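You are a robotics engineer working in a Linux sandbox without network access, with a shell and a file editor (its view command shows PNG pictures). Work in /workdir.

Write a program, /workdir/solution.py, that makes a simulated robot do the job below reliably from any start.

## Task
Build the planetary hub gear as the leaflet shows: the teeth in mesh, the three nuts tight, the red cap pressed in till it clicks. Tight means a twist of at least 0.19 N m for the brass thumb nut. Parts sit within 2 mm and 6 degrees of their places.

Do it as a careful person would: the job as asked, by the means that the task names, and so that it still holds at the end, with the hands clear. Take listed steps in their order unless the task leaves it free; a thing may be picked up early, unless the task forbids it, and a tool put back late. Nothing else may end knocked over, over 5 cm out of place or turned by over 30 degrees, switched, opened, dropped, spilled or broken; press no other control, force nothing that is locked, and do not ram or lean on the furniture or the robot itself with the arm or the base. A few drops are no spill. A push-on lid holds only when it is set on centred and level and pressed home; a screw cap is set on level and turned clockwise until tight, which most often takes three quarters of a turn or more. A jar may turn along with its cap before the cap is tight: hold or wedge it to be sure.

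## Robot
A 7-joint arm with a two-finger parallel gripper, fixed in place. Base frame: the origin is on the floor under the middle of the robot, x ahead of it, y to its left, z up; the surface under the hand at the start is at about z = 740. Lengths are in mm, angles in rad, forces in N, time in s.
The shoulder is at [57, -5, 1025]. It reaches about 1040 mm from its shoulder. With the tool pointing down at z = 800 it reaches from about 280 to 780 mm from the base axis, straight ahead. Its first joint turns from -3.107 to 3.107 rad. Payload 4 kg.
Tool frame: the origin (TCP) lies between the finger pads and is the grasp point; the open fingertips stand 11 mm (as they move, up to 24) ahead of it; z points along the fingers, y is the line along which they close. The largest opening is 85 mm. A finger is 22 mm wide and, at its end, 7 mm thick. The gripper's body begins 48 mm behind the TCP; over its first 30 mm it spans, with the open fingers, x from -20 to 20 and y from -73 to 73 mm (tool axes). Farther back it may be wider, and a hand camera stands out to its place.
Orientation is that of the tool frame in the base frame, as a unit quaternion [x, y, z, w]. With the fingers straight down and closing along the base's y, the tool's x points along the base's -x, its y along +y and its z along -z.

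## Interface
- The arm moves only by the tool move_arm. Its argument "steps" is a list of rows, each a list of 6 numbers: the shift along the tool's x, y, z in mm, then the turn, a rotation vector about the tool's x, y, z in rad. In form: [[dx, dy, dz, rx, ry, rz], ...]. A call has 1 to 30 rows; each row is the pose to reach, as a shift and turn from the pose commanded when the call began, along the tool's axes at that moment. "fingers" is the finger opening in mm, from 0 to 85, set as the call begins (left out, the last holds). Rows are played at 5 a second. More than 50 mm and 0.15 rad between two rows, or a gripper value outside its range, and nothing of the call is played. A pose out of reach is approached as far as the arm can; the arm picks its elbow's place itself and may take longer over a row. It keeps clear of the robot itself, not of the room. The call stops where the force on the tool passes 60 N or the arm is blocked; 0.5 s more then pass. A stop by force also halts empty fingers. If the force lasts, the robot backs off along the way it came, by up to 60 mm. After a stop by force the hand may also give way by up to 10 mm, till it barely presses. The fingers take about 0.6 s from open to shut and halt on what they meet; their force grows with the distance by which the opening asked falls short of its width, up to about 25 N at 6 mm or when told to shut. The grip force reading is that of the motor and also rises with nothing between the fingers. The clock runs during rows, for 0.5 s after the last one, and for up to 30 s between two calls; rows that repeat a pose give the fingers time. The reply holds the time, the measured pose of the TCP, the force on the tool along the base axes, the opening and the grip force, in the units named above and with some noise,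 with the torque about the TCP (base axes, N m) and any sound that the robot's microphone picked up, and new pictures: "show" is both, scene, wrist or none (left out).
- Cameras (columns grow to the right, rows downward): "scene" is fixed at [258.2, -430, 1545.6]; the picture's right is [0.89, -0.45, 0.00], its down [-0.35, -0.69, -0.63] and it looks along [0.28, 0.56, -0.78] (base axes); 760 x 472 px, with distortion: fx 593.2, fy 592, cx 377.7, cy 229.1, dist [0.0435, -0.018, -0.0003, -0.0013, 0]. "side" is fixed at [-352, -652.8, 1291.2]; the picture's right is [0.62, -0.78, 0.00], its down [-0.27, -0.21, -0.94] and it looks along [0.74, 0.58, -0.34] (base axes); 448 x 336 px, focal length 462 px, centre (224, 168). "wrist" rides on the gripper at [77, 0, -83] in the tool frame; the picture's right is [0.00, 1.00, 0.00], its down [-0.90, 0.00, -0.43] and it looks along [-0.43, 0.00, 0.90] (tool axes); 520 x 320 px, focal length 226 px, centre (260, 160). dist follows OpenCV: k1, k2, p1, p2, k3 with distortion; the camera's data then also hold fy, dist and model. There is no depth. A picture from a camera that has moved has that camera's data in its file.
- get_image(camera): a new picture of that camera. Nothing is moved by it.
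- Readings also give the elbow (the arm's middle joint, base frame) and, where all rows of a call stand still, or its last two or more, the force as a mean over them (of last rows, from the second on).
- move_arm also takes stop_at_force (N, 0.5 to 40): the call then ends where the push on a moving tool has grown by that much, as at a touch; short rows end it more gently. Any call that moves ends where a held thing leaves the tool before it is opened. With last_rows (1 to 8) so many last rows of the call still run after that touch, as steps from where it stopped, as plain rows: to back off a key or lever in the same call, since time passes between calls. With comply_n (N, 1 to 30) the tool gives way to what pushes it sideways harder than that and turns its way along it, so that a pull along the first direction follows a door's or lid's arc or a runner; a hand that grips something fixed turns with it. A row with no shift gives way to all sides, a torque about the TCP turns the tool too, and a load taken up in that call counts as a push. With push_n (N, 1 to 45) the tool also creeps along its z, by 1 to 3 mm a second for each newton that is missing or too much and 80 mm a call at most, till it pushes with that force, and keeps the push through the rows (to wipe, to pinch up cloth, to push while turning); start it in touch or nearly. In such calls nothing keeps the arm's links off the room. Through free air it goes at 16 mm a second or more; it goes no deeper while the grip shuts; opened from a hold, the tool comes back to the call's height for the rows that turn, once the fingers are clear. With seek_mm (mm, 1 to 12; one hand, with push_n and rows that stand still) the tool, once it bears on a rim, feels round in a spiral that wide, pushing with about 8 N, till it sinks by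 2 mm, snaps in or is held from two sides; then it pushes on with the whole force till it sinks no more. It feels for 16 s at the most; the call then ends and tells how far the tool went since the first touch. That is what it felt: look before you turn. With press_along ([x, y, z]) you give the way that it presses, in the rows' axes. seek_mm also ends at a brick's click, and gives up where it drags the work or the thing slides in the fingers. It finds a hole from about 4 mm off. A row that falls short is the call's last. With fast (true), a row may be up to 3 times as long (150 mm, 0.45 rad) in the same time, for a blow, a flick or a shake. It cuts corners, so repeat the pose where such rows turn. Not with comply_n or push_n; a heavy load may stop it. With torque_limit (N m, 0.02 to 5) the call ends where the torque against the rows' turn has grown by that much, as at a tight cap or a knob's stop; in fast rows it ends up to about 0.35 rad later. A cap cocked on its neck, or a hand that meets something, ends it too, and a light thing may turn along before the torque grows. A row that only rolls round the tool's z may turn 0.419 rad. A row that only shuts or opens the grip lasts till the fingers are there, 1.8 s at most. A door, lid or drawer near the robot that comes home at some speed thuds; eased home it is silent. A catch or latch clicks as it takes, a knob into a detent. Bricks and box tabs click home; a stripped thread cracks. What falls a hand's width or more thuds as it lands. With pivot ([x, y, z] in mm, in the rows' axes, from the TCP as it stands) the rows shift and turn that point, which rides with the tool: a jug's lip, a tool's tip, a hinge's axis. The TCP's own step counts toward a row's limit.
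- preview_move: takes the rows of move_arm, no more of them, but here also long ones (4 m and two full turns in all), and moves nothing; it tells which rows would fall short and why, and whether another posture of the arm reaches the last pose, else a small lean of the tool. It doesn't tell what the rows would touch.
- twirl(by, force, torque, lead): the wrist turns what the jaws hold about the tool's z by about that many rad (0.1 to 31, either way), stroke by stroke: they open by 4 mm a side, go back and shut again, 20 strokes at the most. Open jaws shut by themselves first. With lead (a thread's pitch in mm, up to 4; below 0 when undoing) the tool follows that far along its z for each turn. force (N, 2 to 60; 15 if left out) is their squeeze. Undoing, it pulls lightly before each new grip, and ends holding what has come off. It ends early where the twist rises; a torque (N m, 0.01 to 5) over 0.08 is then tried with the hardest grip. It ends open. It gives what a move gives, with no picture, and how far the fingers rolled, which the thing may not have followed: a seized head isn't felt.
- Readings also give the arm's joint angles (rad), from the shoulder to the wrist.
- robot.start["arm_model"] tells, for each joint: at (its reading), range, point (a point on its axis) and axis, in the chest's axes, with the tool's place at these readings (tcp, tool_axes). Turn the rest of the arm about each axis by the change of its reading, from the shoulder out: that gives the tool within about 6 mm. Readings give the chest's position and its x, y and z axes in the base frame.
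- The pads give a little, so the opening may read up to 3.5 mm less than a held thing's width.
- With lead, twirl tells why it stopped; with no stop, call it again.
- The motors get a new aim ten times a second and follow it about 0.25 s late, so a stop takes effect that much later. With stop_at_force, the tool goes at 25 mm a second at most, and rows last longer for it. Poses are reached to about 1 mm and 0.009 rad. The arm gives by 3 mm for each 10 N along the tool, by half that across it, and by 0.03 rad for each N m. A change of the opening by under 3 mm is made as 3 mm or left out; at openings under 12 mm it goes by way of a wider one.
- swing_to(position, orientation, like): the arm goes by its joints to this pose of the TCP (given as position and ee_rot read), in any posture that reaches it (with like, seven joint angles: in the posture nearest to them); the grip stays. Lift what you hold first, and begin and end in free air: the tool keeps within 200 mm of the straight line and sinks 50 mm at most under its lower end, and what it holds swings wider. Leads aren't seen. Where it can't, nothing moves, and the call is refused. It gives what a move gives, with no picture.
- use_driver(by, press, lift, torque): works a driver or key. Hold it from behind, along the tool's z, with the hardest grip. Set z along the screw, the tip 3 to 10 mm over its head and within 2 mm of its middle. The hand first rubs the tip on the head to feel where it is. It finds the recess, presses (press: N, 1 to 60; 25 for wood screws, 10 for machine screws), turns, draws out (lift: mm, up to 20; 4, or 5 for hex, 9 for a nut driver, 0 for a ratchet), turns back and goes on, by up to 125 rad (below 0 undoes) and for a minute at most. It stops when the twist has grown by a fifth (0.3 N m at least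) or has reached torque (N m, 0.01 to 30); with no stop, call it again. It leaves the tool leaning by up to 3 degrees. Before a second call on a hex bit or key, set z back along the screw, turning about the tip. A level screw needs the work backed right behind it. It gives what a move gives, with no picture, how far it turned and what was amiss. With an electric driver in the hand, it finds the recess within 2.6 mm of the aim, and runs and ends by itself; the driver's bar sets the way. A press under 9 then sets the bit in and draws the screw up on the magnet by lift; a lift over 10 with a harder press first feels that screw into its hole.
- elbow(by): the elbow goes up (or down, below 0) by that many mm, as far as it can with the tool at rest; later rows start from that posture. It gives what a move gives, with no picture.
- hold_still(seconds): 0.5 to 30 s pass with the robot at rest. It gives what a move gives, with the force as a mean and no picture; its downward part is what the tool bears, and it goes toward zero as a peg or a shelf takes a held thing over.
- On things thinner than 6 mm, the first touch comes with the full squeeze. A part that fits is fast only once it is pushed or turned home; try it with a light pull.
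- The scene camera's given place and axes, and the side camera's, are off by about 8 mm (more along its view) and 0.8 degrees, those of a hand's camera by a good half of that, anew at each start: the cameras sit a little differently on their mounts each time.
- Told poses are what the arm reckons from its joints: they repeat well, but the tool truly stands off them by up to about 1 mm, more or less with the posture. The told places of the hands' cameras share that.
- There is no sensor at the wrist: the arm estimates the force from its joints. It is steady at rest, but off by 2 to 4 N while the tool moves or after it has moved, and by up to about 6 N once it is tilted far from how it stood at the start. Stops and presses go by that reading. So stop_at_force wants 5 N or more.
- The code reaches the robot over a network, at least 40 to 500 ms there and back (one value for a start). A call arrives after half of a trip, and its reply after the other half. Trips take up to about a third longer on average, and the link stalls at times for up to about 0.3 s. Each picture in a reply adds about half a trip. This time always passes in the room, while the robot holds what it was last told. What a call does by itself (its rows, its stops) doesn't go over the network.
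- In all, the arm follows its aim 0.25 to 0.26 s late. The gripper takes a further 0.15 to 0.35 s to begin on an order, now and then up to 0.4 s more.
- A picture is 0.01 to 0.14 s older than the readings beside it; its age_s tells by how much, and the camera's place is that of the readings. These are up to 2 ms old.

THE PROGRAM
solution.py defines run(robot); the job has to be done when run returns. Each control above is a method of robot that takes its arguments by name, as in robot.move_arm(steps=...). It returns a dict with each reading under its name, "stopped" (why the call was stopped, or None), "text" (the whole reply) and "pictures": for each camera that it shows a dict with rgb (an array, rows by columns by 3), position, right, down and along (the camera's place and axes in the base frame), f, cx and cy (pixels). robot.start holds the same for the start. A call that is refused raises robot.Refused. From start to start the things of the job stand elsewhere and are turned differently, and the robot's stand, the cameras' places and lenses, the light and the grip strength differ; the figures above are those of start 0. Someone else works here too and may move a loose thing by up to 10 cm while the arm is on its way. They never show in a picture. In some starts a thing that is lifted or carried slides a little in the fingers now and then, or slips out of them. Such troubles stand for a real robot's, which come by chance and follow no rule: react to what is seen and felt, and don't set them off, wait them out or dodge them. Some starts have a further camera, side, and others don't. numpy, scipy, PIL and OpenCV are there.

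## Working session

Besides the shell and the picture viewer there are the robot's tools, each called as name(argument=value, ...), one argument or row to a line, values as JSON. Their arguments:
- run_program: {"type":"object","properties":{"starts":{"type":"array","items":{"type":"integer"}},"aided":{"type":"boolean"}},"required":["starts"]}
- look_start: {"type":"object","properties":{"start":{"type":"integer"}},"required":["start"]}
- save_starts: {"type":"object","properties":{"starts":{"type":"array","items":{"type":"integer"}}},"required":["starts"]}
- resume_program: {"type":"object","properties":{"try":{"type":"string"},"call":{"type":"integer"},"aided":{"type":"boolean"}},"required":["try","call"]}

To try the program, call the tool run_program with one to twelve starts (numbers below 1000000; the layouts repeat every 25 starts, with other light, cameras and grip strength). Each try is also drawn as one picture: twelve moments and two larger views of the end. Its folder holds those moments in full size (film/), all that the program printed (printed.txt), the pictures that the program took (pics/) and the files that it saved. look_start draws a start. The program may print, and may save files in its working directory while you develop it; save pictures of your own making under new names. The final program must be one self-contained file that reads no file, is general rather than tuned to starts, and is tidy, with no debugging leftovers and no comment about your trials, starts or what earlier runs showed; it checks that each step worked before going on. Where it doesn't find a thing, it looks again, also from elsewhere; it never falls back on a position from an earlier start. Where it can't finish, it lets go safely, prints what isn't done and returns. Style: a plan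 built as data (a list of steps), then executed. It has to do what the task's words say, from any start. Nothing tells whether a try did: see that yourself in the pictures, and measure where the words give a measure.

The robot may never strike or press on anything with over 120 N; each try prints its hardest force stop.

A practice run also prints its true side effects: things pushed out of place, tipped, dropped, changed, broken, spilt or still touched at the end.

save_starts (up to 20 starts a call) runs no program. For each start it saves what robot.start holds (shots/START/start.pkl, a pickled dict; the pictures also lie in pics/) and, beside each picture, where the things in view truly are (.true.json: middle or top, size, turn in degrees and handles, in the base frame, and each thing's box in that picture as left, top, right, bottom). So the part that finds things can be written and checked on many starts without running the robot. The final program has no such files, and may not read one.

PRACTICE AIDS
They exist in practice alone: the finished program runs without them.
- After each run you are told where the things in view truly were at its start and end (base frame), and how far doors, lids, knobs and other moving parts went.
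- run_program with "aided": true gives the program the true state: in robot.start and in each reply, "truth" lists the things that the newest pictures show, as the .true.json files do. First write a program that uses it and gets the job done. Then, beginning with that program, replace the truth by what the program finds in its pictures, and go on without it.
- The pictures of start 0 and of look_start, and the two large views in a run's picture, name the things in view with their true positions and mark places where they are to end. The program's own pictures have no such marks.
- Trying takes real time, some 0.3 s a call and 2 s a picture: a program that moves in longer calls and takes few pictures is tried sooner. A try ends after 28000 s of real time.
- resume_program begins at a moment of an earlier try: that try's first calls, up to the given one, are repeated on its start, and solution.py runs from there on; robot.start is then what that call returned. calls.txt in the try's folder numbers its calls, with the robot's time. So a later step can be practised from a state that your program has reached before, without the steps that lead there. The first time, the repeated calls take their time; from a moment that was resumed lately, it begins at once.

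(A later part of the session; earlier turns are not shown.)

```bash
cd /workdir && sed -n 1,420p src/d_job.py
```

```text
# ---------------------------------------------------------------- the parts

@dataclass
class Kind:
    """A kind of part. Heights count from its underside; `rest` and `seat` from the bench to its underside."""
    radius: float
    height: float
    width: float        # between the jaws
    grip_z: float       # of the fingertips
    seat: float         # in the build
    rims: list
    rest: float = 0.0   # where it is laid out
    teeth: int = 0
    tooth_radii: tuple = ()
    tooth_z: float = 0.0


def thrice(rim, distance, angle):
    return [replace(rim, offset=(distance, angle + k * THIRD)) for k in range(3)]


def raised(rim, by):
    return replace(rim, z=rim.z + by)


DECK = Rim(DECK_R, DECK_Z, "grey", 1)
POST = Rim(POST_R, POST_Z, "grey", 1)
HOLES = thrice(Rim(HOLE_R, FLOOR_Z, "grey", -1), HOLE_CIRCLE, 0.0)
STUDS = thrice(Rim(STUD_R, STUD_Z, "grey", 1), STUD_CIRCLE, THIRD / 2)
COVER_HOLES = (thrice(Rim(5.5, 5, "blue", -1), HOLE_CIRCLE, 0.0)
               + thrice(Rim(3.6, 5, "blue", -1), STUD_CIRCLE, THIRD / 2))

KINDS = {
    "carrier": Kind(70, 56, 10, 20, 0, [DECK]),
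    "ring": Kind(62, 19, 12, 6, DECK_Z, [Rim(62, 19, "grey", -1, facing=-1), Rim(62, 0, "grey", -1, facing=1)],
                 teeth=42, tooth_radii=(52.5, 55), tooth_z=19),
    "pin": Kind(5, 44, 10, 31, 3.3, [Rim(3.5, 44, "grey", 1)], rest=4),
    "washer": Kind(13, 2, 25.5, -2.5, FLOOR_Z, [Rim(12.8, 2, "warm", 1), Rim(5.6, 2, "warm", -1)], rest=15),
    "planet": Kind(21, 24, 20, 16, 17, [Rim(5.35, 24, "grey", -1)], teeth=15, tooth_radii=(16.5, 18.5), tooth_z=14),
    "sun": Kind(17, 24, 18.5, 16, 17, [Rim(5.35, 24, "grey", -1)], teeth=12, tooth_radii=(13, 15), tooth_z=14),
    "cover": Kind(47, 18, 35, 7, 42.5, [Rim(47.2, 5, "blue", 1)]),
    "nut": Kind(12.5, 22, 24.3, 14, 47.7, [Rim(3.1, 22, "grey", -1), Rim(12, 22, "warm", 1)]),
    "cap": Kind(15, 18, 29.7, 9, 54.5, [Rim(14.3, 14, "red", 1)]),
}
RING_GRIP_R = 55.6
NUT_TWIST = 0.19


@dataclass
class Thing:
    """A loose part; `base` is the height of its underside."""
    kind: str
    xy: np.ndarray
    score: float
    base: float
    turn: float = 0.0


@dataclass
class Held:
    thing: Thing            # as it stood
    offset: np.ndarray      # of the middle of its underside, in the tool's axes
    turn: float             # beside the tool's yaw
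    grip: Pose


# ---------------------------------------------------------------- the job

class Job:
    def __init__(self, robot):
        self.robot, self.arm = robot, Arm(robot)
        self.floor = 740.0
        self.things, self.doubted = [], []
        self.fixed = np.zeros((0, 4))
        self.carrier = self.held = None
        self.built = []
        self.rack_angle = np.pi / 2

    # ------------------------------------------------------------ free space

    def obstacles(self, without=None):
        """Upright cylinders (x, y, radius, top) that stand on the bench."""
        loose = [(*t.xy, KINDS[t.kind].radius, self.floor + t.base + KINDS[t.kind].height)
                 for t in self.things if t is not without]
        if self.carrier is not None and not (without and without.base > 0 and norm(without.xy - self.carrier[:2]) < 60):
            loose += [(*self.carrier[:2], 70, self.floor + 32), (*self.carrier[:2], 49, self.floor + self.build_height())]
        return np.vstack([self.fixed, np.reshape(loose, (-1, 4))])

    def build_height(self):
        return 76 if ("cover", 0) in self.built else 61 if ("sun", 0) in self.built else STUD_Z

    def clearance(self, poses, gap, obstacles):
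        spheres = hand_spheres(gap)
        points = np.vstack([spheres[:, :3] @ p.axes().T + p.place for p in poses])
        near = norm(obstacles[:, None, :2] - [p.place[:2] for p in poses]).min(1) < 330
        aside = norm(points[:, None, :2] - obstacles[near, :2]) - obstacles[near, 2]
        apart = np.maximum(aside, points[:, 2:] - obstacles[near, 3])
        return (apart.min(1, initial=200) - np.tile(spheres[:, 3], len(poses))).min()

    def cruise_height(self):
        """The height of the tool at which the fingers and what they hold pass over everything."""
        return self.floor + self.build_height() + 10 + max(self.held.offset[2] if self.held else 0, 24)

    def travel(self, *ends, **options):
        """Goes up, across and down, drawing back towards the robot where the leaflet is in the way."""
        arm, end = self.arm, ends[0]
        z = max(self.cruise_height(), min(arm.pose.place[2], end.place[2]))
        up, over = (p.at_height(max(z, p.place[2])).drawn_back() for p in (arm.pose, end))
        routes = [[up, over]] + [[up, up.drawn_back(r), over.drawn_back(r), over] for r in (620, 520)]

        def rating(route):
            way = [p for a, b in zip(route, route[1:]) for p in a.way_to(b, 30)]
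            return min(self.clearance(way, arm.gap, self.fixed), 12)

        route = routes[0] if rating(routes[0]) == 12 else max(routes, key=rating)
        route = [arm.pose] + route + list(ends)
        legs = [b for a, b in zip(route, route[1:]) if norm(a.place - b.place) + abs(a.yaw - b.yaw) + abs(a.lean - b.lean) > 0.01]
        arm.go(*legs or [end], **options)
        self.check_hold()

    def check_hold(self):
        if self.held and self.arm.gap < KINDS[self.held.thing.kind].width - 4.5:
            name, self.held = self.held.thing.kind, None
            raise Trouble(f"the {name} slipped out of the fingers")

    def free_spot(self, radius, near):
        """An empty place on the bench in easy reach."""
        obstacles = self.obstacles()
        spots = self.bare[(abs(norm(self.bare - SHOULDER[:2]) - 500) < 130)]
        room = (norm(spots[:, None] - np.vstack([obstacles[:, :2], self.not_bare])[None])
                - np.r_[obstacles[:, 2], np.zeros(len(self.not_bare))]).min(1) - radius
        return spots[(np.minimum(room, 45) - 0.02 * norm(spots - near)).argmax()]

    # ------------------------------------------------------------ finding things

    def survey(self, twist=0.0):
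        """Takes pictures of the whole bench."""
        arm, views = self.arm, []
        arm.go(arm.pose.at_height(max(arm.place[2], self.cruise_height())).drawn_back())
        arm.go(arm.pose.drawn_back(520).at_height(max(arm.place[2], self.floor + 240)), fingers=20)
        for heading, radius, lean in SURVEY:
            yaw = heading + twist
            pose = Pose(np.r_[SHOULDER[:2] + polar(radius, yaw), self.floor + 330] - attitude(yaw, lean) @ CAMERA, yaw, lean)
            if not views:
                arm.unfold(pose)
            arm.go(pose)
            views.append(arm.look())
        self.hue = bench_colour(views)
        self.map_bench(views)
        return views

    def map_bench(self, views):
        """Notes where the bench is bare and where the leaflet stands."""
        xs, ys = np.arange(150.0, 1100, 20), np.arange(-450.0, 900, 20)
        cells = np.stack(np.meshgrid(xs, ys, indexing="ij"), -1)
        bare, leaflet = np.zeros((2, len(xs), len(ys)), bool)
        for view in views:
            layers = colour_layers(view, self.hue)
            paper = leaflet_mask(view, layers, self.floor)
            plain = cv2.erode(layers["bench"] * view.open * (1 - paper), np.ones((3, 3)))
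            plain, paper = view.from_above([plain, paper], self.floor, xs, ys)
            bare |= plain > 0.5
            leaflet |= paper > 0.5
        leaflet &= ~bare
        behind = (np.cumsum(np.maximum.accumulate(leaflet, 0), 0) * 20.0)[leaflet]
        self.fixed = np.c_[cells[leaflet], np.full(len(behind), 15.0), self.floor + np.minimum(3 * behind, 300)][behind <= 140]
        self.bare, self.not_bare = cells[bare], cells[~bare]

    def take_stock(self, views, kinds):
        """Notes the loose parts of some kinds that the views show."""
        self.things = []
        for view in views:
            view.remount(self.arm.mount)
            for score, kind, xy in spot_parts(view, self.hue, self.floor, kinds):
                if self.carrier is not None and norm(xy - self.carrier[:2]) < 70:
                    continue
                rivals = [t for t in self.things if norm(t.xy - xy) < max(20, KINDS[kind].radius / 2)]
                if not rivals or score > max(t.score for t in rivals):
                    self.things = [t for t in self.things if all(t is not r for r in rivals)]
                    self.things.append(Thing(kind, xy, score, KINDS[kind].rest))
        washers = [t.xy for t in self.things if t.kind == "washer"]
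        pairs = [complex(*(a - b)) ** 2 for a in washers for b in washers if abs(norm(a - b) - WASHER_PITCH) < 5]
        if pairs:
            self.rack_angle = np.angle(sum(pairs)) / 2
        trace("stock", *[f"{t.kind}{t.score:.1f}@{t.xy[0]:.0f},{t.xy[1]:.0f}" for t in self.things])

    def wanted_kinds(self):
        return list({step.part: None for step in PLAN if step.part != "carrier" and (step.part, step.index) not in self.built})

    def forget(self, thing):
        self.things = [t for t in self.things if t is not thing]

    def eye_pose(self, xy, yaw, lean, tips, back=55.0):
        """A pose that has a point of the bench well in view, with the fingertips at least so high."""
        pose = Pose(np.r_[xy - polar(back * max(0.4, 1 - lean), yaw), self.floor + tips + 24], yaw, lean).drawn_back()
        obstacles = self.obstacles()
        for _ in range(8):
            if self.clearance([pose], self.arm.gap, obstacles) > 8:
                break
            pose = pose.shifted([0, 0, 8]).drawn_back()
        return pose

    # ------------------------------------------------------------ the carrier and the camera

    def hole_pattern(self, view, xy):
        """The carrier's pose from its three dark holes."""
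        steps = np.arange(-18.0, 18.1, 1.0)
        tries = np.stack(np.meshgrid(xy[0] + steps, xy[1] + steps, np.arange(0, THIRD, 0.035)), -1).reshape(-1, 3)
        xs, ys = (c + np.arange(-70.0, 70.1) for c in xy)
        plan = view.from_above([view.layer("grey")], self.floor + FLOOR_Z, xs, ys)[0]
        dark = cv2.GaussianBlur(cv2.morphologyEx(plan, cv2.MORPH_BLACKHAT, np.ones((13, 13))), (0, 0), 2)
        depth = np.min([map_coordinates(dark, (tries[:, :2] - xy + 70).T + polar(HOLE_CIRCLE, tries[:, 2] + k * THIRD), order=1)
                        for k in range(3)], 0)
        if depth.max() < 25:
            raise Trouble("the carrier's holes do not show")
        return tries[depth.argmax()]

    def calibrate(self, xy):
        """Finds how the camera truly sits on the hand, and the bench's height, from views of the carrier."""
        arm, heading, views, poses = self.arm, bearing(xy), [], []
        for turn, lean, tips, back in CALIBRATION:
            self.travel(self.eye_pose(xy, heading + turn, lean, tips, back))
            views.append(arm.look())
            guess = self.hole_pattern(views[-1], xy)
            guess[2] = guess[2] if not poses else poses[0][2] + wrap(guess[2] - poses[0][2], THIRD)
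            poses.append(fit_rims(views[-1], HOLES + [DECK], guess, self.floor, 2.0, 0.1)[0])
            xy = poses[0][:2]
        edges = [[edge_pixels(v, rim, pose, self.floor, 5.0 if rim is DECK else 3.0)[0] for rim in HOLES + [DECK]]
                 for v, pose in zip(views, poses)]
        state = np.r_[arm.mount, poses[0], self.floor, 0, 0]

        def solve(floor, floor_doubt):
            def costs(x):
                out = [x[:3] * 0.05, x[3:6] * 60, [(x[9] - floor) / floor_doubt]]
                for view, found in zip(views, edges):
                    view.remount(x)
                    out += [(rim_misses(view, rim, pixels, x[6:9], x[9]) - x[10 + (rim is DECK)]) * (0.5 if rim is DECK else 1)
                            for rim, pixels in zip(HOLES + [DECK], found)]
                return np.concatenate(out)
            fit = least_squares(costs, state, loss="soft_l1", f_scale=0.15, x_scale=[1, 1, 1, .01, .01, .01, 1, 1, .02, 1, 1, 1])
            costs(fit.x)
            return fit.x, np.median(abs(fit.fun))

        state, _ = solve(self.floor, 3.0)
        edges = [[edge_pixels(v, rim, state[6:9], state[9])[0] for rim in HOLES + [DECK]] for v in views]
        state, misfit = solve(self.floor, 3.0)
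        trace("calib", state.round(3), misfit)
        if misfit > 0.25:
            raise Trouble("the views of the carrier do not agree")
        top = self.touch(state[6:8], heading, state[9] + POST_Z, 0)
        if abs(top - state[9] - POST_Z) > 4:
            raise Trouble("the carrier's post was not felt")
        state, misfit = solve(top - POST_Z, 0.002)
        trace("calib", state.round(4), misfit)
        arm.mount, self.carrier, self.floor = state[:6], state[6:9], state[9]

    def touch(self, xy, yaw, z, gap, above=5.0):
        """Feels with the fingertips for a top near the height z, and returns the height they got to."""
        over = Pose(np.r_[xy, z + tip_length(gap) + above], yaw)
        self.travel(over, fingers=gap)
        self.arm.feel(over.place[2] - above - 6, step=1.0)
        return self.arm.place[2] - tip_length(gap)

    def seat(self, kind, index):
        """Where the axis of a part belongs."""
        if kind in ("pin", "washer", "planet") and index < 3:
            return HOLES[index].centre(self.carrier)
        return STUDS[index].centre(self.carrier) if kind == "nut" else self.carrier[:2].copy()

    def carrier_rims(self):
        """The edges that show the carrier's pose at this stage of the build."""
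        built, pin, nut = self.built, KINDS["pin"], KINDS["nut"]
        pins = thrice(raised(pin.rims[0], pin.seat), HOLE_CIRCLE, 0.0)
        nuts = thrice(raised(nut.rims[1], nut.seat), STUD_CIRCLE, THIRD / 2)
        rims = [pins[k] if ("pin", k) in built else HOLES[k] for k in range(3)]
        rims += [nuts[k] if ("nut", k) in built else STUDS[k] for k in range(3)]
        return rims + [POST] * (("cap", 0) not in built) + [DECK] * (("ring", 0) not in built)

    def work_yaw(self, xy, angle=0.0, period=0.3):
        """Of the yaws `angle` plus periods, the one nearest to straight out that keeps off the leaflet."""
        heading = bearing(xy)
        first = wrap(angle - heading, period)
        turns = sorted((t for t in first + period * np.arange(-8, 9) if abs(t) < 2.4), key=abs)

        def rating(turn):
            pose = Pose(np.r_[xy, self.floor + 55], heading + turn)
            return min(self.clearance([pose, pose.shifted([0, 0, 40])], 30, self.fixed), 6)

        return heading + max(turns, key=rating)

    def look_at_build(self, xy, yaw, back=55.0):
        """Takes a picture of the build and brings the carrier's pose up to date."""
        self.travel(Pose(np.r_[xy - polar(back, yaw), self.cruise_height()], yaw).drawn_back())
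        view = self.arm.look()
        if self.held:
            self.check_grip(view)
        pose, share = fit_rims(view, self.carrier_rims(), self.carrier, self.floor, 3.0, 0.01)
        trace("carrier", (pose - self.carrier).round(3), round(share, 2))
        if share > 0.5:
            self.carrier = pose
        elif ("ring", 0) not in self.built or fit_rims(view, KINDS["ring"].rims[:1], self.carrier, self.floor + DECK_Z)[1] < 0.3:
            trace("CARRIER LOST")
        return view

    def draw_carrier_in(self):
        """Slides the carrier a little towards the robot if the hand cannot stand upright over all of it."""
        arm, xy = self.arm, self.carrier[:2]
        excess = max(norm(stud.centre(self.carrier) - SHOULDER[:2]) for stud in STUDS) - UPRIGHT_REACH
        if excess <= 0:
            return
        length, others = min(excess + 3, 45), self.obstacles()[:-2]
        shifts = [-polar(min(length / np.cos(turn), 47), bearing(xy) + turn) for turn in (0, 0.3, -0.3, 0.6, -0.6)]
        shift = max(shifts, key=lambda s: min((norm(others[:, :2] - xy - s) - others[:, 2] - 70).min(), 15))
        yaw = self.work_yaw(xy, np.arctan2(shift[1], shift[0]) + np.pi / 2, np.pi)
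        grip = Pose(np.r_[xy, self.floor + KINDS["carrier"].grip_z + tip_length(10)], yaw)
        self.travel(grip.shifted([0, 0, 25]), fingers=20)
        arm.feel(grip.place[2], 8.0, 4.0)
        arm.stay(fingers=0)
        arm.send(arm.pose.way_to(grip.shifted(np.r_[shift, 0]), 2.0))
        trace("dragged", shift.round(1), (arm.place - grip.place).round(1), arm.reply["contact_force"], arm.gap)
        xy = arm.place[:2]
        arm.stay(fingers=22)
        self.travel(self.eye_pose(xy, bearing(xy), 0, 66, 40))
        view = arm.look()
        self.carrier, share = fit_rims(view, HOLES + [DECK], self.hole_pattern(view, xy), self.floor, 2.0, 0.1)
        trace("carrier at", self.carrier.round(2), share)

    # ------------------------------------------------------------ taking hold

    def grip_pose(self, thing, yaw, lean, side):
        kind = KINDS[thing.kind]
        axes = attitude(yaw, lean)
        point = thing.xy + (side * RING_GRIP_R * axes[:2, 1] if thing.kind == "ring" else 0)
        corner = np.r_[point - polar(11 * max(0.0, 1 - lean / 0.8), yaw), self.floor + thing.base + kind.grip_z]
        return Pose(corner + 11 * axes[:, 0] - tip_length(kind.width) * axes[:, 2], yaw, lean)

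    def choose_grip(self, thing):
        """The yaw, lean and side (for the ring's wall) of the grip that is easiest and keeps clear."""
        heading, obstacles, options = bearing(thing.xy), self.obstacles(thing), []
        yaws = heading + np.arange(-9, 10) * 0.26
        if thing.kind == "washer":      # the jaws close along the rack, where its ribs leave the edge free
            yaws = heading + wrap(self.rack_angle + np.pi / 2 - heading, np.pi) + np.array([0, -np.pi, np.pi])
        for lean in np.arange(0, 1.06, 0.15):
            for yaw in yaws:
                for side in (1, -1) if thing.kind == "ring" else (1,):
                    pose = self.grip_pose(thing, yaw, lean, side)
                    if (lean == 0 or abs(yaw - heading) < 0.6) and pose.in_reach() and pose.shifted([0, 0, 18]).in_reach():
                        room = self.clearance([pose, pose.shifted([0, 0, 25])], KINDS[thing.kind].width + 10, obstacles)
                        rating = 3 * min(room, 3) + min(room, 12) - abs(yaw - heading) - 25 * (lean > 0) - 5 * lean
                        options.append((rating, yaw, lean, side))
            if options and max(options)[0] > -4 - 5 * lean:
                break
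        if not options:
            raise Trouble(f"the {thing.kind} is out of reach")
        return max(options)[1:]

    def measure(self, view, thing):
        """Brings a loose part's place and turn up to date from a close view; says whether it is there."""
        kind, base = KINDS[thing.kind], self.floor + thing.base
        pose, share = fit_rims(view, kind.rims, thing.xy, base, 12.0 if kind.radius > 40 else 8.0)
        clear = 1.0
        if kind.teeth:
            pose[2], clear = tooth_phase(view, pose, base + kind.tooth_z, kind.tooth_radii, kind.teeth)
        if thing.kind == "cover":
            turns, span = np.arange(0, THIRD, 0.02), np.array([-1.5, 1.5])
            contrast = sum(np.diff(edge_slopes(view, rim, np.array([rim.centre(np.r_[pose[:2], t]) for t in turns]),
                                               base, span)[1]).mean((1, 2)) for rim in COVER_HOLES)
            pose, share = fit_rims(view, kind.rims + COVER_HOLES, np.r_[pose[:2], turns[contrast.argmax()]], base, 1.0, 0.1)
        trace("measure", thing.kind, pose.round(2), (pose[:2] - thing.xy).round(1), round(share, 2), round(clear, 2))
        if share < 0.6 or clear < 0.4:
            return False
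        thing.xy, thing.turn = pose[:2], pose[2]
        return True

    def find(self, name):
        """Goes to a loose part of that kind and measures it. Returns it with the grip for it."""
        kind = KINDS[name]

        def doubts(thing):
            return sum(other == name and norm(xy - thing.xy) < 15 for other, xy in self.doubted)

        for twist in (None, 0.12, -0.12):
            if twist is not None:
                self.take_stock(self.survey(twist), self.wanted_kinds())
            for thing in sorted((t for t in self.things if t.kind == name), key=lambda t: doubts(t) - t.score)[:4]:
                yaw, lean, side = self.choose_grip(thing)
                tips = thing.base + kind.height + (50 if kind.radius > 40 else 20)
                for rise, back in ((0, 40 if kind.radius > 40 else 55), (25, 25)):
                    self.travel(self.eye_pose(thing.xy, yaw, lean, tips + rise, back), fingers=kind.width + 10)
                    if self.measure(self.arm.look(), thing):
                        return thing, self.grip_pose(thing, yaw, lean, side)
                self.doubted.append((name, thing.xy))
                self.forget(thing)
        raise Trouble(f"no {name} was found")

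    def pick(self, name):
        """Takes a part with upright fingers. A far one is first fetched with leaning fingers."""
        arm, kind = self.arm, KINDS[name]
        thing, grip = self.find(name)
        above = grip.shifted([0, 0, kind.height - kind.grip_z + 4])
        arm.go(above.at_height(max(arm.pose.place[2], above.place[2])).drawn_back(), above)
        if arm.feel(grip.place[2], 8.0, 3.0) and arm.place[2] > grip.place[2] + 2.5:
            raise Trouble(f"the fingers met something on the way to the {name}")
        view = arm.look(fingers=0)
        offset = arm.axes.T @ (np.r_[thing.xy, self.floor + thing.base] - arm.place)
        trace("grip", name, offset.round(2), arm.gap, arm.reply["gripper_force"], arm.reply["contact_force"], round(grip.yaw - bearing(thing.xy), 2), grip.lean)
        if abs(arm.gap - kind.width) > 3:
            arm.stay(fingers=kind.width + 10)
            raise Trouble(f"the fingers missed the {name}")
        offset[1] = np.sign(offset[1]) * RING_GRIP_R if name == "ring" else 0
        self.held = Held(thing, offset, thing.turn - grip.yaw, grip)
        self.forget(thing)
        self.check_grip(view)
        arm.go(grip.shifted([0, 0, 18]), step=5.0)
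        self.check_hold()
        if grip.lean > 0:
            spot = self.free_spot(kind.radius, thing.xy)
            self.set_down(spot, 0.0, bearing(spot), grip.lean)
            self.pick(name)
```

```bash
cd /workdir && sed -n '420,$p' src/d_job.py
```

```text
    def hold_pose(self, xy, z, yaw, lean=0.0):
        """The tool's pose that puts the middle of the held part's underside at a point."""
        return Pose(np.r_[xy, self.floor + z] - attitude(yaw, lean) @ self.held.offset, yaw, lean)

    def set_down(self, xy, base, yaw, lean):
        name, pose = self.held.thing.kind, self.hold_pose(xy, base, yaw, lean)
        if name == "pin":
            self.lower_in(xy, yaw, BLOCK_HEIGHT, base)
        else:
            self.travel(pose.shifted([0, 0, 10]))
            self.arm.feel(pose.place[2] - 4)
        self.let_go()
        self.things.append(Thing(name, xy, 9.0, base))

    def let_go(self, margin=6.0):
        arm, kind = self.arm, KINDS[self.held.thing.kind]
        self.held = None
        arm.stay(fingers=kind.width + margin)
        arm.go(arm.pose.shifted([0, 0, kind.height - kind.grip_z + 6]).drawn_back(), step=10.0)

    def check_grip(self, view):
        """Measures how the part sits in the fingers, and hides it in the view."""
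        arm, held = self.arm, self.held
        kind = KINDS[held.thing.kind]
        foot = arm.place + arm.axes @ held.offset
        rims = kind.rims + (COVER_HOLES if held.thing.kind == "cover" else [])
        guess = np.r_[foot[:2], held.turn + arm.pose.yaw]
        pose, share = fit_rims(view, rims, guess, foot[2], 4.0, 0.1)
        trace("inhand", held.thing.kind, (arm.axes.T @ np.r_[pose[:2] - foot[:2], 0])[:2].round(2), round(np.degrees(pose[2] - guess[2]), 1), round(share, 2), arm.gap)
        view.hide(np.vstack([circle(foot, kind.radius + 3, foot[2] + z) for z in (0, kind.height)]))

    # ------------------------------------------------------------ putting in

    def height(self):
        """Of the held part's underside."""
        return self.arm.place[2] - self.held.offset[2] - self.floor

    def lower_in(self, xy, yaw, enter, seat, slack=1.5):
        """Takes the held part from above the height `enter`, where it meets the build, down to `seat`."""
        arm, name = self.arm, self.held.thing.kind
        above = self.hold_pose(xy, enter + 3, yaw)
        self.travel(above)
        for attempt in range(4):
            arm.feel(self.floor + seat - 1.5 + self.held.offset[2], 7.0)
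            self.check_hold()
            trace("lowered", name, round(self.height() - seat, 2), (arm.place - above.place)[:2].round(2), arm.reply["contact_force"])
            if self.height() < seat + slack:
                return
            if name in ("planet", "sun") and self.height() < enter - 6:
                turn = np.pi / KINDS[name].teeth * (-1) ** attempt
                arm.roll(turn * (1 + attempt), step=0.03, push_n=5)
                arm.ease_off(5)
            else:
                arm.seek(10, 2.5 + attempt)
        raise Trouble(f"the {name} does not go home")

    def check_seat(self, name, index, yaw):
        """Looks whether the part that was let go sits in its place."""
        kind = KINDS[name]
        view = self.look_at_build(self.seat(name, index), yaw, 25)
        seat = np.r_[self.seat(name, index), self.carrier[2]]
        pose, share = fit_rims(view, kind.rims, seat, self.floor + kind.seat, 3.0)
        trace("seat", name, index, (pose - seat)[:2].round(2), round(share, 2))

    # ------------------------------------------------------------ the steps

    def place_carrier(self, _):
        self.carrier = None
        views = self.survey()
        self.take_stock(views, ["carrier"])
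        if not self.things:
            raise Trouble("the carrier was not found")
        xy = max(self.things, key=lambda t: t.score).xy
        self.things = []
        self.calibrate(xy)
        self.take_stock(views, self.wanted_kinds())
        self.draw_carrier_in()

    def fit_ring(self, _):
        self.pick("ring")
        yaw = self.work_yaw(self.carrier[:2], self.carrier[2] - np.sign(self.held.offset[1]) * np.pi / 2, THIRD)
        self.look_at_build(self.carrier[:2], yaw, 75)
        self.lower_in(self.carrier[:2], yaw, FLOOR_Z + 4, DECK_Z)
        grip = np.arctan2(*(self.arm.place[:2] - self.carrier[:2])[::-1])
        self.let_go()
        for angle in (grip + THIRD, grip - THIRD):
            xy = self.carrier[:2] + polar(57, angle)
            if Pose(np.r_[xy, self.floor + 60], bearing(xy)).in_reach():
                top = self.touch(xy, self.work_yaw(xy), self.floor + DECK_Z + 19, 0, 6) - self.floor
                trace("ringtop", round(top, 2))
        self.check_seat("ring", 0, self.work_yaw(self.carrier[:2]))

    def fit_pin(self, index):
        self.pick("pin")
        yaw = self.work_yaw(self.seat("pin", index))
        self.look_at_build(self.seat("pin", index), yaw)
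        self.lower_in(self.seat("pin", index), yaw, FLOOR_Z, KINDS["pin"].seat, 3.0)
        self.let_go()
        self.check_seat("pin", index, yaw)

    def fit_washer(self, index):
        self.pick("washer")
        yaw = self.work_yaw(self.seat("washer", index))
        self.look_at_build(self.seat("washer", index), yaw)
        self.lower_in(self.seat("washer", index), yaw, *((48, 37) if index < 3 else (POST_Z, 29)))
        self.let_go(4)
        self.check_seat("washer", index, yaw)

    def fit_planet(self, index):
        self.pick("planet")
        yaw = self.work_yaw(self.seat("planet", index))
        view = self.look_at_build(self.seat("planet", index), yaw, 45)
        ring, out = KINDS["ring"], self.carrier[2] + index * THIRD
        phase, clear = tooth_phase(view, self.carrier, self.floor + ring.seat + ring.tooth_z, ring.tooth_radii, 42)
        tooth = out + wrap(phase - out, 2 * np.pi / 42) * 42 / 15 + np.pi / 15
        trace("ringphase", np.degrees(phase).round(2), round(clear, 2))
        self.lower_in(self.seat("planet", index), yaw + wrap(tooth - self.held.turn - yaw, 2 * np.pi / 15), 48, 17)
        self.let_go()
        self.check_seat("planet", index, yaw)

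    def fit_sun(self, _):
        self.pick("sun")
        yaw = self.work_yaw(self.carrier[:2], self.carrier[2] + THIRD / 4, THIRD / 2)
        view = self.look_at_build(self.carrier[:2], yaw, 45)
        planet, waves = KINDS["planet"], []
        for k in range(3):
            phase, clear = tooth_phase(view, self.seat("planet", k), self.floor + planet.seat + planet.tooth_z, planet.tooth_radii, 15)
            out = self.carrier[2] + k * THIRD
            tooth = out - wrap(phase - out - np.pi, 2 * np.pi / 15) * 15 / 12 + np.pi / 12
            trace("planetphase", np.degrees(wrap(tooth, np.pi / 6)).round(1), round(clear, 2))
            waves.append(clear ** 2 * np.exp(12j * tooth))
        self.lower_in(self.carrier[:2], yaw + wrap(np.angle(sum(waves)) / 12 - self.held.turn - yaw, 2 * np.pi / 12), 42, 17)
        self.let_go(4)
        self.check_seat("sun", 0, yaw)

    def fit_cover(self, _):
        self.pick("cover")
        yaw = self.work_yaw(self.carrier[:2], self.carrier[2] - self.held.turn, THIRD)
        self.look_at_build(self.carrier[:2], yaw, 85)
        yaw += wrap(self.carrier[2] - self.held.turn - yaw, THIRD)
        self.lower_in(self.carrier[:2], yaw, STUD_Z, KINDS["cover"].seat)
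        self.let_go()
        self.check_seat("cover", 0, self.work_yaw(self.carrier[:2]))

    def stroke_range(self, xy):
        """The lowest and highest yaw between which the hand can roll over a stud."""
        heading, runs = bearing(xy), [[]]
        for yaw in heading + np.linspace(-3.0, 3.0, 25):
            if self.clearance([Pose(np.r_[xy, self.floor + 87], yaw)], 32, self.fixed) > 0:
                runs[-1].append(yaw)
            else:
                runs.append([])
        widest = max(runs, key=len)
        if len(widest) < 4:
            raise Trouble("there is no room to turn the nut")
        return widest[0], widest[-1]

    def fit_nut(self, index):
        arm, nut = self.arm, KINDS["nut"]
        self.pick("nut")
        low, high = self.stroke_range(self.seat("nut", index))
        yaw = np.clip(bearing(self.seat("nut", index)), min(low + 2.5, high), high)
        self.look_at_build(self.seat("nut", index), yaw)
        xy = self.seat("nut", index)
        self.travel(self.hold_pose(xy, STUD_Z + 3, yaw))
        arm.feel(arm.pose.place[2] - 8, 6.0, 1.0)
        trace("on stud", round(self.height(), 2), round(low - yaw, 2), round(high - yaw, 2))
        for _ in range(3):
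            arm.send([arm.pose.shifted([0, 0, -1.3])])
            arm.roll(low - arm.pose.yaw)
            resting = arm.place[2]
            caught = arm.feel(resting + 5, 6.0, 1.0)
            trace("pull", caught, round(resting - self.held.offset[2] - self.floor, 2), round(arm.place[2] - resting, 2), arm.reply["contact_force"])
            if caught:
                break
            arm.roll(high - low)
            arm.feel(resting - 4, 6.0, 1.0)
        else:
            raise Trouble("the nut does not take on its thread")
        self.held = None
        arm.stay(fingers=nut.width + 7)
        arm.go(Pose(np.r_[xy, self.floor + NUT_TIPS + tip_length(nut.width)], arm.pose.yaw))
        for _ in range(int(55 / (high - low)) + 1):
            arm.roll(high - arm.pose.yaw, wait=3, fingers=nut.width + 7)
            stopped = arm.roll(low - high, wait=3, fingers=nut.width - 2.5, torque_limit=0.2)
            trace("stroke", stopped, round(high - arm.pose.yaw, 2), (arm.place - np.r_[xy, self.floor + 24]).round(1), arm.gap, arm.reply["gripper_force"], arm.reply["ft_torque"][2], arm.reply["contact_force"])
            if stopped:
                break
        for _ in range(3):
            arm.stay(fingers=nut.width + 7)
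            middle = np.clip(bearing(xy) + 0.4, low + 0.8, high)
            arm.go(Pose(np.r_[xy, self.floor + NUT_TIPS + tip_length(nut.width)], arm.pose.yaw))
            arm.roll(middle - arm.pose.yaw + 1e-3)
            arm.stay(fingers=0)
            before = arm.reply["ft_torque"][2]
            stopped = arm.roll(-0.7, step=0.025, torque_limit=0.27)
            wound = arm.reply["ft_torque"][2]
            arm.stay(fingers=nut.width + 7)
            trace("tighten", stopped, round(middle - arm.pose.yaw, 3), before, wound, arm.reply["ft_torque"][2])
        top = self.touch(xy, middle, self.floor + nut.seat + nut.height, 8, 8) - self.floor
        trace("nuttop", round(top, 2))
        self.built.append(("nut", index))
        self.check_seat("nut", index, self.work_yaw(xy))

    def fit_cap(self, _):
        arm, cap = self.arm, KINDS["cap"]
        self.pick("cap")
        yaw = self.work_yaw(self.carrier[:2], self.carrier[2] + THIRD / 4, THIRD / 2)
        self.look_at_build(self.carrier[:2], yaw)
        arm.sounds = []
        self.lower_in(self.carrier[:2], yaw, 62, cap.seat, 3.0)
        self.let_go(3.5)
        top = self.floor + cap.seat + cap.height
        trace("captop", round(self.touch(self.carrier[:2], yaw, top, 0, 6) - self.floor, 2), arm.sounds)
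        for force in (16, 28, 40):
            arm.feel(top + tip_length(0) - 5 - GIVE * force, force, 1.0)
            trace("press", force, round(arm.place[2] - self.floor - 24.1, 2), arm.sounds)
            if arm.sounds:
                break
        self.built.append(("cap", 0))
        self.check_seat("cap", 0, yaw)

    def recover(self):
        """Puts a held part back where it was taken from."""
        if self.held:
            thing, grip = self.held.thing, self.held.grip
            self.set_down(thing.xy, thing.base, grip.yaw, grip.lean)


@dataclass
class Step:
    part: str
    index: int
    action: Callable


# Survey views: heading from the shoulder, the camera's distance from it, and the tool's lean.
SURVEY = [(0.7, 420, 0.2), (-0.1, 420, 0.2), (-0.28, 560, 0.44), (0.28, 560, 0.44), (0.8, 560, 0.44),
          (0.7, 650, 0.73), (0.25, 650, 0.73), (-0.2, 650, 0.73)]
# Views of the carrier: turn from its heading, lean, height of the fingertips, and distance back from it.
CALIBRATION = [(0, 0, 66, 40), (0, 0.5, 66, 0), (1.6, 0, 66, 30), (1.6, 0, 140, 10), (-1.6, 0, 140, 10), (-1.6, 0, 66, 30)]

PLAN = [
    Step("carrier", 0, Job.place_carrier),
    Step("ring", 0, Job.fit_ring),
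    *[Step("pin", k, Job.fit_pin) for k in range(3)],
    *[Step("washer", k, Job.fit_washer) for k in range(4)],
    *[Step("planet", k, Job.fit_planet) for k in range(3)],
    Step("sun", 0, Job.fit_sun),
    Step("cover", 0, Job.fit_cover),
    *[Step("nut", k, Job.fit_nut) for k in range(3)],
    Step("cap", 0, Job.fit_cap),
]


def run(robot):
    job = Job(robot)
    trace("JOB", job)
    for step in PLAN:
        for attempt in range(3):
            if (step.part, step.index) in job.built:
                break
            try:
                job.recover()
                trace("STEP", step.part, step.index)
                step.action(job, step.index)
                job.built.append((step.part, step.index))
            except Trouble as trouble:
                trace("TROUBLE", trouble)
        if (step.part, step.index) not in job.built:
            return
    job.arm.go(job.arm.pose.shifted([0, 0, 80]).drawn_back(520))
```

```bash
cd /workdir && cat tmp/t_out.py tmp/mkfall.py tmp/L.py tmp/a2.py tmp/dev_drop.py tmp/dev_nut.py tmp/dev_pinch.py tmp/mock.py; ls runs; ls runs/ | head -3
```

```text
from L import *
import time
from scipy.linalg import null_space
exec(open('/workdir/src/a_head.py').read()+open('/workdir/src/b_see.py').read()+open('/workdir/src/b_outline.py').read())
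@dataclass
class K:
    radius: float; height: float; profile: list; bore: float; colour: str; least_upright: float=-1
    def depth(s, axis): return max(r*np.hypot(*axis[:2]) - (z-s.height/2)*axis[2] for r,*zs in s.profile for z in zs)
KS={'pin':K(5,44,[(5,0,44)],0,'steel',-.01),'washer':K(13,2,[(13,0,2)],5.6,'yellow',-.01),'planet':K(21,24,[(19.5,0,14),(10,14,24)],5.3,'steel'),
 'sun':K(17,24,[(15.7,0,14),(9.3,14,24)],5.3,'yellow'),'nut':K(12.5,22,[(7,0,12),(12.3,12,22)],0,'yellow'),'cap':K(15,18,[(10.5,0,6),(15,6,14.5),(12.5,14.5,18)],0,'red')}
data=pickle.load(open('fall.pkl','rb'))
n=0
for d in data:
    if len(d['views'])<4: continue
    n+=1
    if d['kind'] in('washer','pin') and n%3: continue
    views=[View(r['pictures']['wrist'],d['mount']) for r in d['views'][1:]]
    kind=KS[d['kind']]; c=np.array(d['truth'][0])
    for v in views: v.open[205:,190:330]=0
    cols=[colour_layers(v,d['hue'])[kind.colour] for v in views]
    t=time.time()
    s,m,a=fit_outline(views,cols,kind,c[:2]+[25,-20],d['floor'],np.zeros((0,4)))
    other=[k for k in KS if k!=d['kind'] and KS[k].colour==kind.colour]
    o=[(k,round(fit_outline(views,cols,KS[k],c[:2]+[25,-20],d['floor'],np.zeros((0,4)))[0],2)) for k in other] if n%2 else ''
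    print(d['run'],d['kind'],round(s,2),(m-c).round(1),'tilt',round(np.degrees(np.arccos(a[2]))),d['truth'][1],'head',round(np.degrees(np.arctan2(a[1],a[0]))),d['truth'][2],o,round(time.time()-t,1))
from L import *
import glob,re,os,pickle
src=open('/workdir/src/a_head.py').read()+open('/workdir/src/b_see.py').read()
exec(src)
data=[]
for f in sorted(glob.glob('/workdir/runs/012_*/trace.txt')):
    run=f.split('/')[-2]; C=calls(run)
    st=pickle.loads(list(pickle.load(open(f'/workdir/runs/{run}/states.pkl','rb')).values())[-1]) if 0 else None
    S=pickle.load(open(f'/workdir/runs/{run}/states.pkl','rb')); st=pickle.loads(S[sorted(S)[1]])
    cur=None
    for l in open(f):
        m=re.match(r'\[(\d+)\] DROP (\w+) (\d+) (\d+) \[(.*?)\] (.*)',l)
        if m:
            cur=dict(run=run,kind=m[2],truth=eval(m[6]),spot=np.array(m[5].split(),float),views=[C[int(m[1])][2]],mount=st['mount'],floor=st['floor'],hue=st['hue']); data.append(cur)
        m=re.match(r'\[(\d+)\] VIEW',l)
        if m: cur['views'].append(C[int(m[1])][2])
pickle.dump(data,open('fall.pkl','wb'))
ims=[]
for d in data:
    if d['kind'] in('nut','sun') and len(d['views'])>1 or d['kind']=='pin' and len(ims)%7==0 and len(d['views'])>1:
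        for r in d['views'][1:]:
            v=View(r['pictures']['wrist'],d['mount']); u=v.project(np.array(d['truth'][0])).astype(int)
            ims.append(cv2.getRectSubPix(v.rgb,(90,90),(float(u[0]),float(u[1]))))
        print(d['run'],d['kind'],d['truth'])
grid(ims[:36],9,'g.png',2)
import pickle, numpy as np, cv2, sys
sys.path.insert(0,'/workdir')
np.set_printoptions(suppress=True, linewidth=200, precision=3)
def calls(run):
    L=pickle.load(open(f'/workdir/runs/{run}/log.pkl','rb'))
    return [None]+[e for e in L if e[0]!='trace']   # 1-based
def pic(C,n):
    for k in range(n,0,-1):
        p=C[k][2].get('pictures') or {}
        if 'wrist' in p: return p['wrist']
def grid(ims,n,file,scale=1):
    ims=[cv2.resize(np.uint8(np.clip(i,0,255)),None,fx=scale,fy=scale,interpolation=cv2.INTER_CUBIC) for i in ims]
    h=max(i.shape[0] for i in ims); w=max(i.shape[1] for i in ims)
    ims=[cv2.copyMakeBorder(i,0,h-i.shape[0],0,w-i.shape[1],cv2.BORDER_CONSTANT) for i in ims]
    while len(ims)%n: ims.append(np.zeros_like(ims[0]))
    cv2.imwrite(file,np.vstack([np.hstack(ims[i:i+n]) for i in range(0,len(ims),n)])[...,::-1])
from L import *
import sys
def show(run,a,b,name):
    C=calls(run)
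    for k in range(a,min(b+1,len(C))):
        r=C[k][2]
        t=[x for x in r.get('truth',[]) if name in x.get('name','')]
        kw={a:b for a,b in C[k][1].items() if a!='steps'}
        print('  ',k,C[k][0][:5],C[k][1].get('steps',[0])[0],kw,r['t'],r['position'],r['finger_gap'],r['gripper_force'],r['contact_force'],[([int(v) for v in x['centre']],x.get('tilt')) for x in t], (r['stopped'] or '')[:40], r.get('heard') or '')
if __name__=='__main__': show(sys.argv[1],int(sys.argv[2]),int(sys.argv[3]),sys.argv[4])

_NAMES = {"pin": "planet pin", "washer": "washer", "planet": "planet gear", "sun": "sun gear", "nut": "nut", "cap": "cap", "cover": "cover", "ring": "ring"}
def _near(job, name, xy):
    t = [x for x in job.arm.reply.get("truth", []) if _NAMES[name] in x["name"] and "rack" not in x["name"] and "block" not in x["name"]]
    t = [x for x in t if not any(norm(np.array(x["centre"][:2]) - o.xy) < 6 for o in job.things if o.kind == name)]
    return min(t, key=lambda x: norm(np.array(x["centre"][:2]) - xy)) if t else None
def _drop_exp(job, _):
    arm = job.arm
    rng = np.random.default_rng(int(job.carrier[0] * 10))
    order = ["washer"] * 3 + ["pin"] * 2 + ["planet", "sun", "cap", "nut", "nut", "planet", "sun", "cap", "nut", "planet", "sun", "cap"]
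    for name in order:
        job.things = [t for t in job.things if Pose(np.r_[t.xy, job.floor + 70], bearing(t.xy)).in_reach() or t.kind not in ("planet", "sun", "nut", "cap", "washer", "pin")]
        if not [t for t in job.things if t.kind == name and t.score > 1.45]:
            continue
        try:
            job.pick(name)
        except Trouble as e:
            trace("TROUBLE", name, e); job.held = None; continue
        kind, origin = KINDS[name], job.held.thing.xy
        h, v = [(10, 24), (10, 45), (30, 24), (30, 45), (70, 45), (0, 0)][rng.integers(6)]
        if h:
            spot = job.free_spot(40, origin)
            yaw = bearing(spot)
            u = polar(1, rng.uniform(0, 7))
            run = v * 1.0
            try:
                job.travel(job.hold_pose(spot - u * run, h + 25 * 0, yaw))
            except Trouble as e:
                trace("TROUBLE", name, e); job.held = None; continue
            end = job.hold_pose(spot + u * run, h, yaw)
            arm.send(arm.pose.way_to(end, v * 1.001), fingers=kind.width + 20)
        else:
            spot = origin
            arm.stay(fingers=kind.width + 20)
        job.held = None
        arm.go(arm.pose.at_height(job.floor + 130).drawn_back(), fingers=40)
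        job.travel(job.eye_pose(spot, bearing(spot), 0, 130, 30), fingers=0)
        arm.look()
        t = _near(job, name, spot)
        trace("DROP", name, h, v, spot.round(), t and (t["centre"], t.get("tilt"), t.get("yaw")))
        if not t:
            continue
        xy = np.array(t["centre"][:2])
        if t.get("tilt", 0) < 3 and name != "pin" and (name != "washer" or t["centre"][2] > 750):
            job.things.append(Thing(name, xy, 1.5 if name != "washer" else 0.1, kind.rest))
            continue
        for turn, lean, tips, back in ((0, 0, 60, 55), (1.3, 0, 60, 15), (-1.3, 0, 60, 15)):
            try:
                job.travel(job.eye_pose(xy, bearing(xy) + turn, lean, tips, back)); arm.look()
            except Trouble as e:
                trace("TROUBLE", e)
            trace("VIEW", name, xy)
        if name == "washer" and t["centre"][2] < 743:
            thing = Thing("washer", xy, 1, 0.0)
            job.travel(job.eye_pose(xy, bearing(xy), 0, 30, 55), fingers=32)
            ok = job.measure(arm.look(), thing)
            job.touch(thing.xy, bearing(xy), job.floor, 32)
            z = arm.place[2] - job.floor
            arm.stay(fingers=0); g = arm.gap
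            arm.send(arm.pose.way_to(arm.pose.shifted([0, 0, 20]), 5.0)); arm.look()
            trace("PINCH", ok, round(z, 1), g, arm.gap, _near(job, name, xy) and (_near(job, name, xy)["centre"], _near(job, name, xy).get("tilt")))
            arm.send(arm.pose.way_to(arm.pose.shifted([0, 0, -18]), 10.0)); arm.stay(fingers=34)
        job.things.append(Thing("cap", xy, 0.0, 6.0))
PLAN[1:] = [Step("ring", 0, _drop_exp)] + [Step(k, 0, lambda job, i: None) for k in ("pin", "washer", "planet", "sun", "cover", "nut", "cap")]

def _run(robot):
    job = Job(robot); trace("JOB", job); arm = job.arm
    xy = job.seat("nut", 0); nut = KINDS["nut"]
    def state():
        arm.look()
        t = min((x for x in arm.reply["truth"] if "nut" in x["name"]), key=lambda x: norm(np.array(x["centre"][:2]) - xy))
        c = [x for x in arm.reply["truth"] if x["name"] == "planet carrier"]
        return t["centre"], t["yaw"], c and c[0]["yaw"]
    def probe(sign, n, step):
        arm.stay(fingers=0); out = [arm.reply["ft_torque"][2]]
        for _ in range(n):
            arm.roll(sign * step); out.append(arm.reply["ft_torque"][2])
        arm.stay(fingers=32); out.append(arm.reply["ft_torque"][2])
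        trace("probe", sign, out, state())
    low, high = job.stroke_range(xy)
    arm.stay(fingers=31.3)
    work = np.r_[xy, job.floor + NUT_TIPS + tip_length(nut.width)]
    arm.go(Pose(work, arm.pose.yaw))
    for _ in range(5):
        arm.roll(high - arm.pose.yaw, wait=3, fingers=31.3)
        stopped = arm.roll(low - high, wait=3, fingers=nut.width - 3.5, torque_limit=0.4)
        trace("stroke", stopped, round(high - arm.pose.yaw, 2), arm.gap, arm.reply["gripper_force"], arm.reply["ft_torque"][2])
    arm.stay(fingers=31.3); arm.roll(bearing(xy) + 0.5 - arm.pose.yaw); arm.go(Pose(work, arm.pose.yaw))
    trace("run down", state())
    for k in range(2):
        r = robot.twirl(by=12, force=20, torque=0.26, lead=1.0); arm.note(r)
        trace("twirl", r["text"].split("chest axes")[-1][60:], state())
        arm.go(Pose(work, arm.pose.yaw))
    arm.roll(bearing(xy) + 0.5 - arm.pose.yaw); arm.go(Pose(work, arm.pose.yaw))
    probe(-1, 20, 0.03)
    probe(-1, 4, 0.03)
    probe(1, 20, 0.03)

def _run(robot):
    arm = Arm(robot); floor = 739.7
    def where():
        t = [x for x in arm.reply["truth"] if "washer" in x["name"] and "rack" not in x["name"]]
        t = min(t, key=lambda x: norm(np.array(x["centre"][:2]) - [653, 22]))
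        return np.array(t["centre"]), t.get("tilt")
    for press, gap, lean in ((0, 24.5, 0), (8, 24.5, 0), (8, 22.5, 0), (16, 24.5, 0), (16, 0, 0), (4, 24.5, 0.3), (10, 24.5, 0.3), (10, 0, 0.3), (4, 24.5, 0.7), (8, 22, 0.7)):
        arm.look()
        xy = where()[0][:2]
        ax = attitude(0.0, lean)
        corner = np.r_[xy - polar(11 * max(0.0, 1 - lean / 0.3), 0.0), floor]
        pose = Pose(corner + 11 * ax[:, 0] - tip_length(30) * ax[:, 2], 0.0, lean)
        arm.go(pose.shifted([0, 0, 5]), fingers=30)
        arm.feel(pose.place[2] - 5, 6.0, 1.0)
        z0 = arm.place[2] - pose.place[2]
        if press: arm.send([arm.pose.shifted([0, 0, -GIVE * press])])
        f0 = arm.reply["contact_force"][2]
        arm.stay(fingers=gap)
        z1, g1, gf = arm.place[2] - pose.place[2], arm.gap, arm.reply["gripper_force"]
        arm.send(arm.pose.way_to(pose.shifted([0, 0, 15]), 4.0)); arm.look()
        g2, w2 = arm.gap, where()
        arm.stay(fingers=0); arm.look()
        trace("PINCH", press, gap, lean, "z", round(z0, 1), round(z1, 1), "f", f0, "gap", g1, gf, g2, w2, "shut", arm.gap, where())
        arm.send(arm.pose.way_to(pose.shifted([0, 0, 4]), 4.0)); arm.stay(fingers=32)
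        arm.go(Pose(np.r_[xy - [40, 0], floor + 60], 0.0))
import sys,os,pickle,json,glob,numpy as np
sys.path.insert(0,'/workdir'); sys.path.insert(0,'/workdir/tmp'); os.makedirs('/tmp/mock',exist_ok=True); os.chdir('/tmp/mock')
import solution as S
from scipy.spatial.transform import Rotation as R
class Mock:
    class Refused(Exception): pass
    def __init__(s,st):
        s.start=pickle.load(open(f'/workdir/shots/{st}/start.pkl','rb'))
        s.p=np.array(s.start['position'],float); s.r=R.from_quat(s.start['ee_rot']); s.gap=85; s.t=0; s.q7=0; s.width=0; s.strokes=0; s.maxs=0
    def rep(s,stopped=None,**k):
        return dict(position=s.p.tolist(),ee_rot=s.r.as_quat().tolist(),finger_gap=s.gap,stopped=stopped,t=round(s.t,1),text='',contact_force=[0,0,0],ft_torque=[0,0,0],gripper_force=0,pictures=s.start['pictures'],**{'joint angles':[0]*6+[s.q7]},**k)
    def swing_to(s,position,orientation,like):
        s.p=np.array(position); s.r=R.from_quat(orientation); s.q7=like[6]; s.t+=6; return s.rep()
    def move_arm(s,steps,fingers=None,**kw):
        assert 1<=len(steps)<=30,len(steps)
        p0,r0=s.p.copy(),s.r
        for row in steps:
            p=p0+r0.apply(row[:3]); r=r0*R.from_rotvec(row[3:]); d=(s.r.inv()*r).as_rotvec()
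            pure=np.linalg.norm(p-s.p)<1e-9 and np.linalg.norm(d[:2])<1e-9
            assert np.linalg.norm(p-s.p)<=50 and np.linalg.norm(d)<=(0.419 if pure else 0.15),(row,d)
            s.q7-=d[2]*0.7; s.p,s.r=p,r; s.t+=0.2
            s.maxs=max(s.maxs,np.linalg.norm(p-310*r.as_matrix()[:,2]-S.SHOULDER))
        s.t+=0.7
        if fingers is not None:
            assert 0<=fingers<=85; s.gap=max(fingers,s.width); s.t+=0.4
        st=None
        if 'stop_at_force' in kw and s.p[2]>p0[2]: st='pull'
        if 'torque_limit' in kw:
            s.strokes+=1
            if s.strokes%9>=6 or s.strokes%9==0: st='torque'
        return s.rep(st)
NAMES={'black ring gear':'ring','planet gear':'planet','sun gear':'sun','blue carrier cover':'cover','brass thumb nut':'nut','planet pin':'pin','bronze thrust washer':'washer','planet carrier':'carrier'}
def go(st):
    T={}
    for f in glob.glob(f'/workdir/shots/{st}/pics/*.true.json'):
        d=json.load(open(f))
        for t in (d if isinstance(d,list) else d['things']):
            if t['name'] in NAMES: T[(NAMES[t['name']],tuple(t['centre'][:2]))]=t
    items=list(T)+[('nut',(420.,-300.)),('cap',(470.,-330.))]
    for k,n in (('nut',3),('planet',3),('pin',3),('washer',4),('cover',1),('ring',1),('sun',1)):
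        for j in range(n-sum(i[0]==k for i in items)): items.append((k,(400.+60*j,-400.-len(items))))
    m=Mock(st)
    S.spot_parts=lambda v,h,f,kinds:[(2.0,k,np.array(xy)) for k,xy in items if k in kinds]
    S.fit_rims=lambda v,rims,pose,*a,**k:(np.r_[pose,0.0][:3].copy(),1.0)
    S.tooth_phase=lambda *a:(0.1,1.0)
    S.Job.hole_pattern=lambda s,v,xy:np.r_[xy,0.3]
    def cal(s,xy):
        for turn,lean,tips,back in S.CALIBRATION: s.travel(s.eye_pose(xy,S.bearing(xy)+turn,lean,tips,back)); s.arm.look()
        s.touch(xy,S.bearing(xy),779,0); s.carrier=np.r_[xy,0.3]
    S.Job.calibrate=cal
    def mb(s,views):
        xs,ys=np.arange(150.0,1100,20),np.arange(-450.0,900,20); cells=np.stack(np.meshgrid(xs,ys,indexing='ij'),-1)
        x0=max(810,[i for i in items if i[0]=='carrier'][0][1][0]+95)
        lf=(cells[...,0]>=x0)&(cells[...,0]<x0+140)&(abs(cells[...,1]-120)<210)
        s.fixed=np.c_[cells[lf],np.full(lf.sum(),15.),740+np.minimum(3*(cells[lf][:,0]-x0+20),300)]; s.bare,s.not_bare=cells[~lf],cells[lf]
    S.Job.map_bench=mb
    if not hasattr(S,'_pick0'): S._pick0=S.Job.pick
    def pick(s,name): m.width=S.KINDS[name].width; S._pick0(s,name)
    S.Job.pick=pick
    S._LINES.clear(); S._JOB.clear(); S._N[0]=0
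    S._pk=type('x',(),dict(dump=lambda *a:None,dumps=lambda *a:b''))
    S.run(m); print(st,'t',round(m.t),'calls',S._N[0],'max stretch',round(m.maxs))
    for l in S._LINES:
        if 'CRASH' in l or 'dragged' in l or (V and V in l): print(l)
V=os.environ.get('V')
for st in sys.argv[1:]: go(int(st))
002_start0
003_start0
004_start0
004_start1
004_start13
004_start18
004_start3
004_start7
005_start0
005_start16
005_start9
006_start0
006_start16
006_start9
007_start0
008_start0
009_start0
010_start1
010_start10
010_start13
010_start16
010_start18
010_start2
010_start3
010_start4
010_start5
010_start6
010_start7
010_start8
011_start1
011_start13
011_start3
011_start6
012_start0
012_start11
012_start12
012_start14
012_start15
012_start2
012_start5
012_start9
013_start0
014_start2
002_start0
003_start0
004_start0
```

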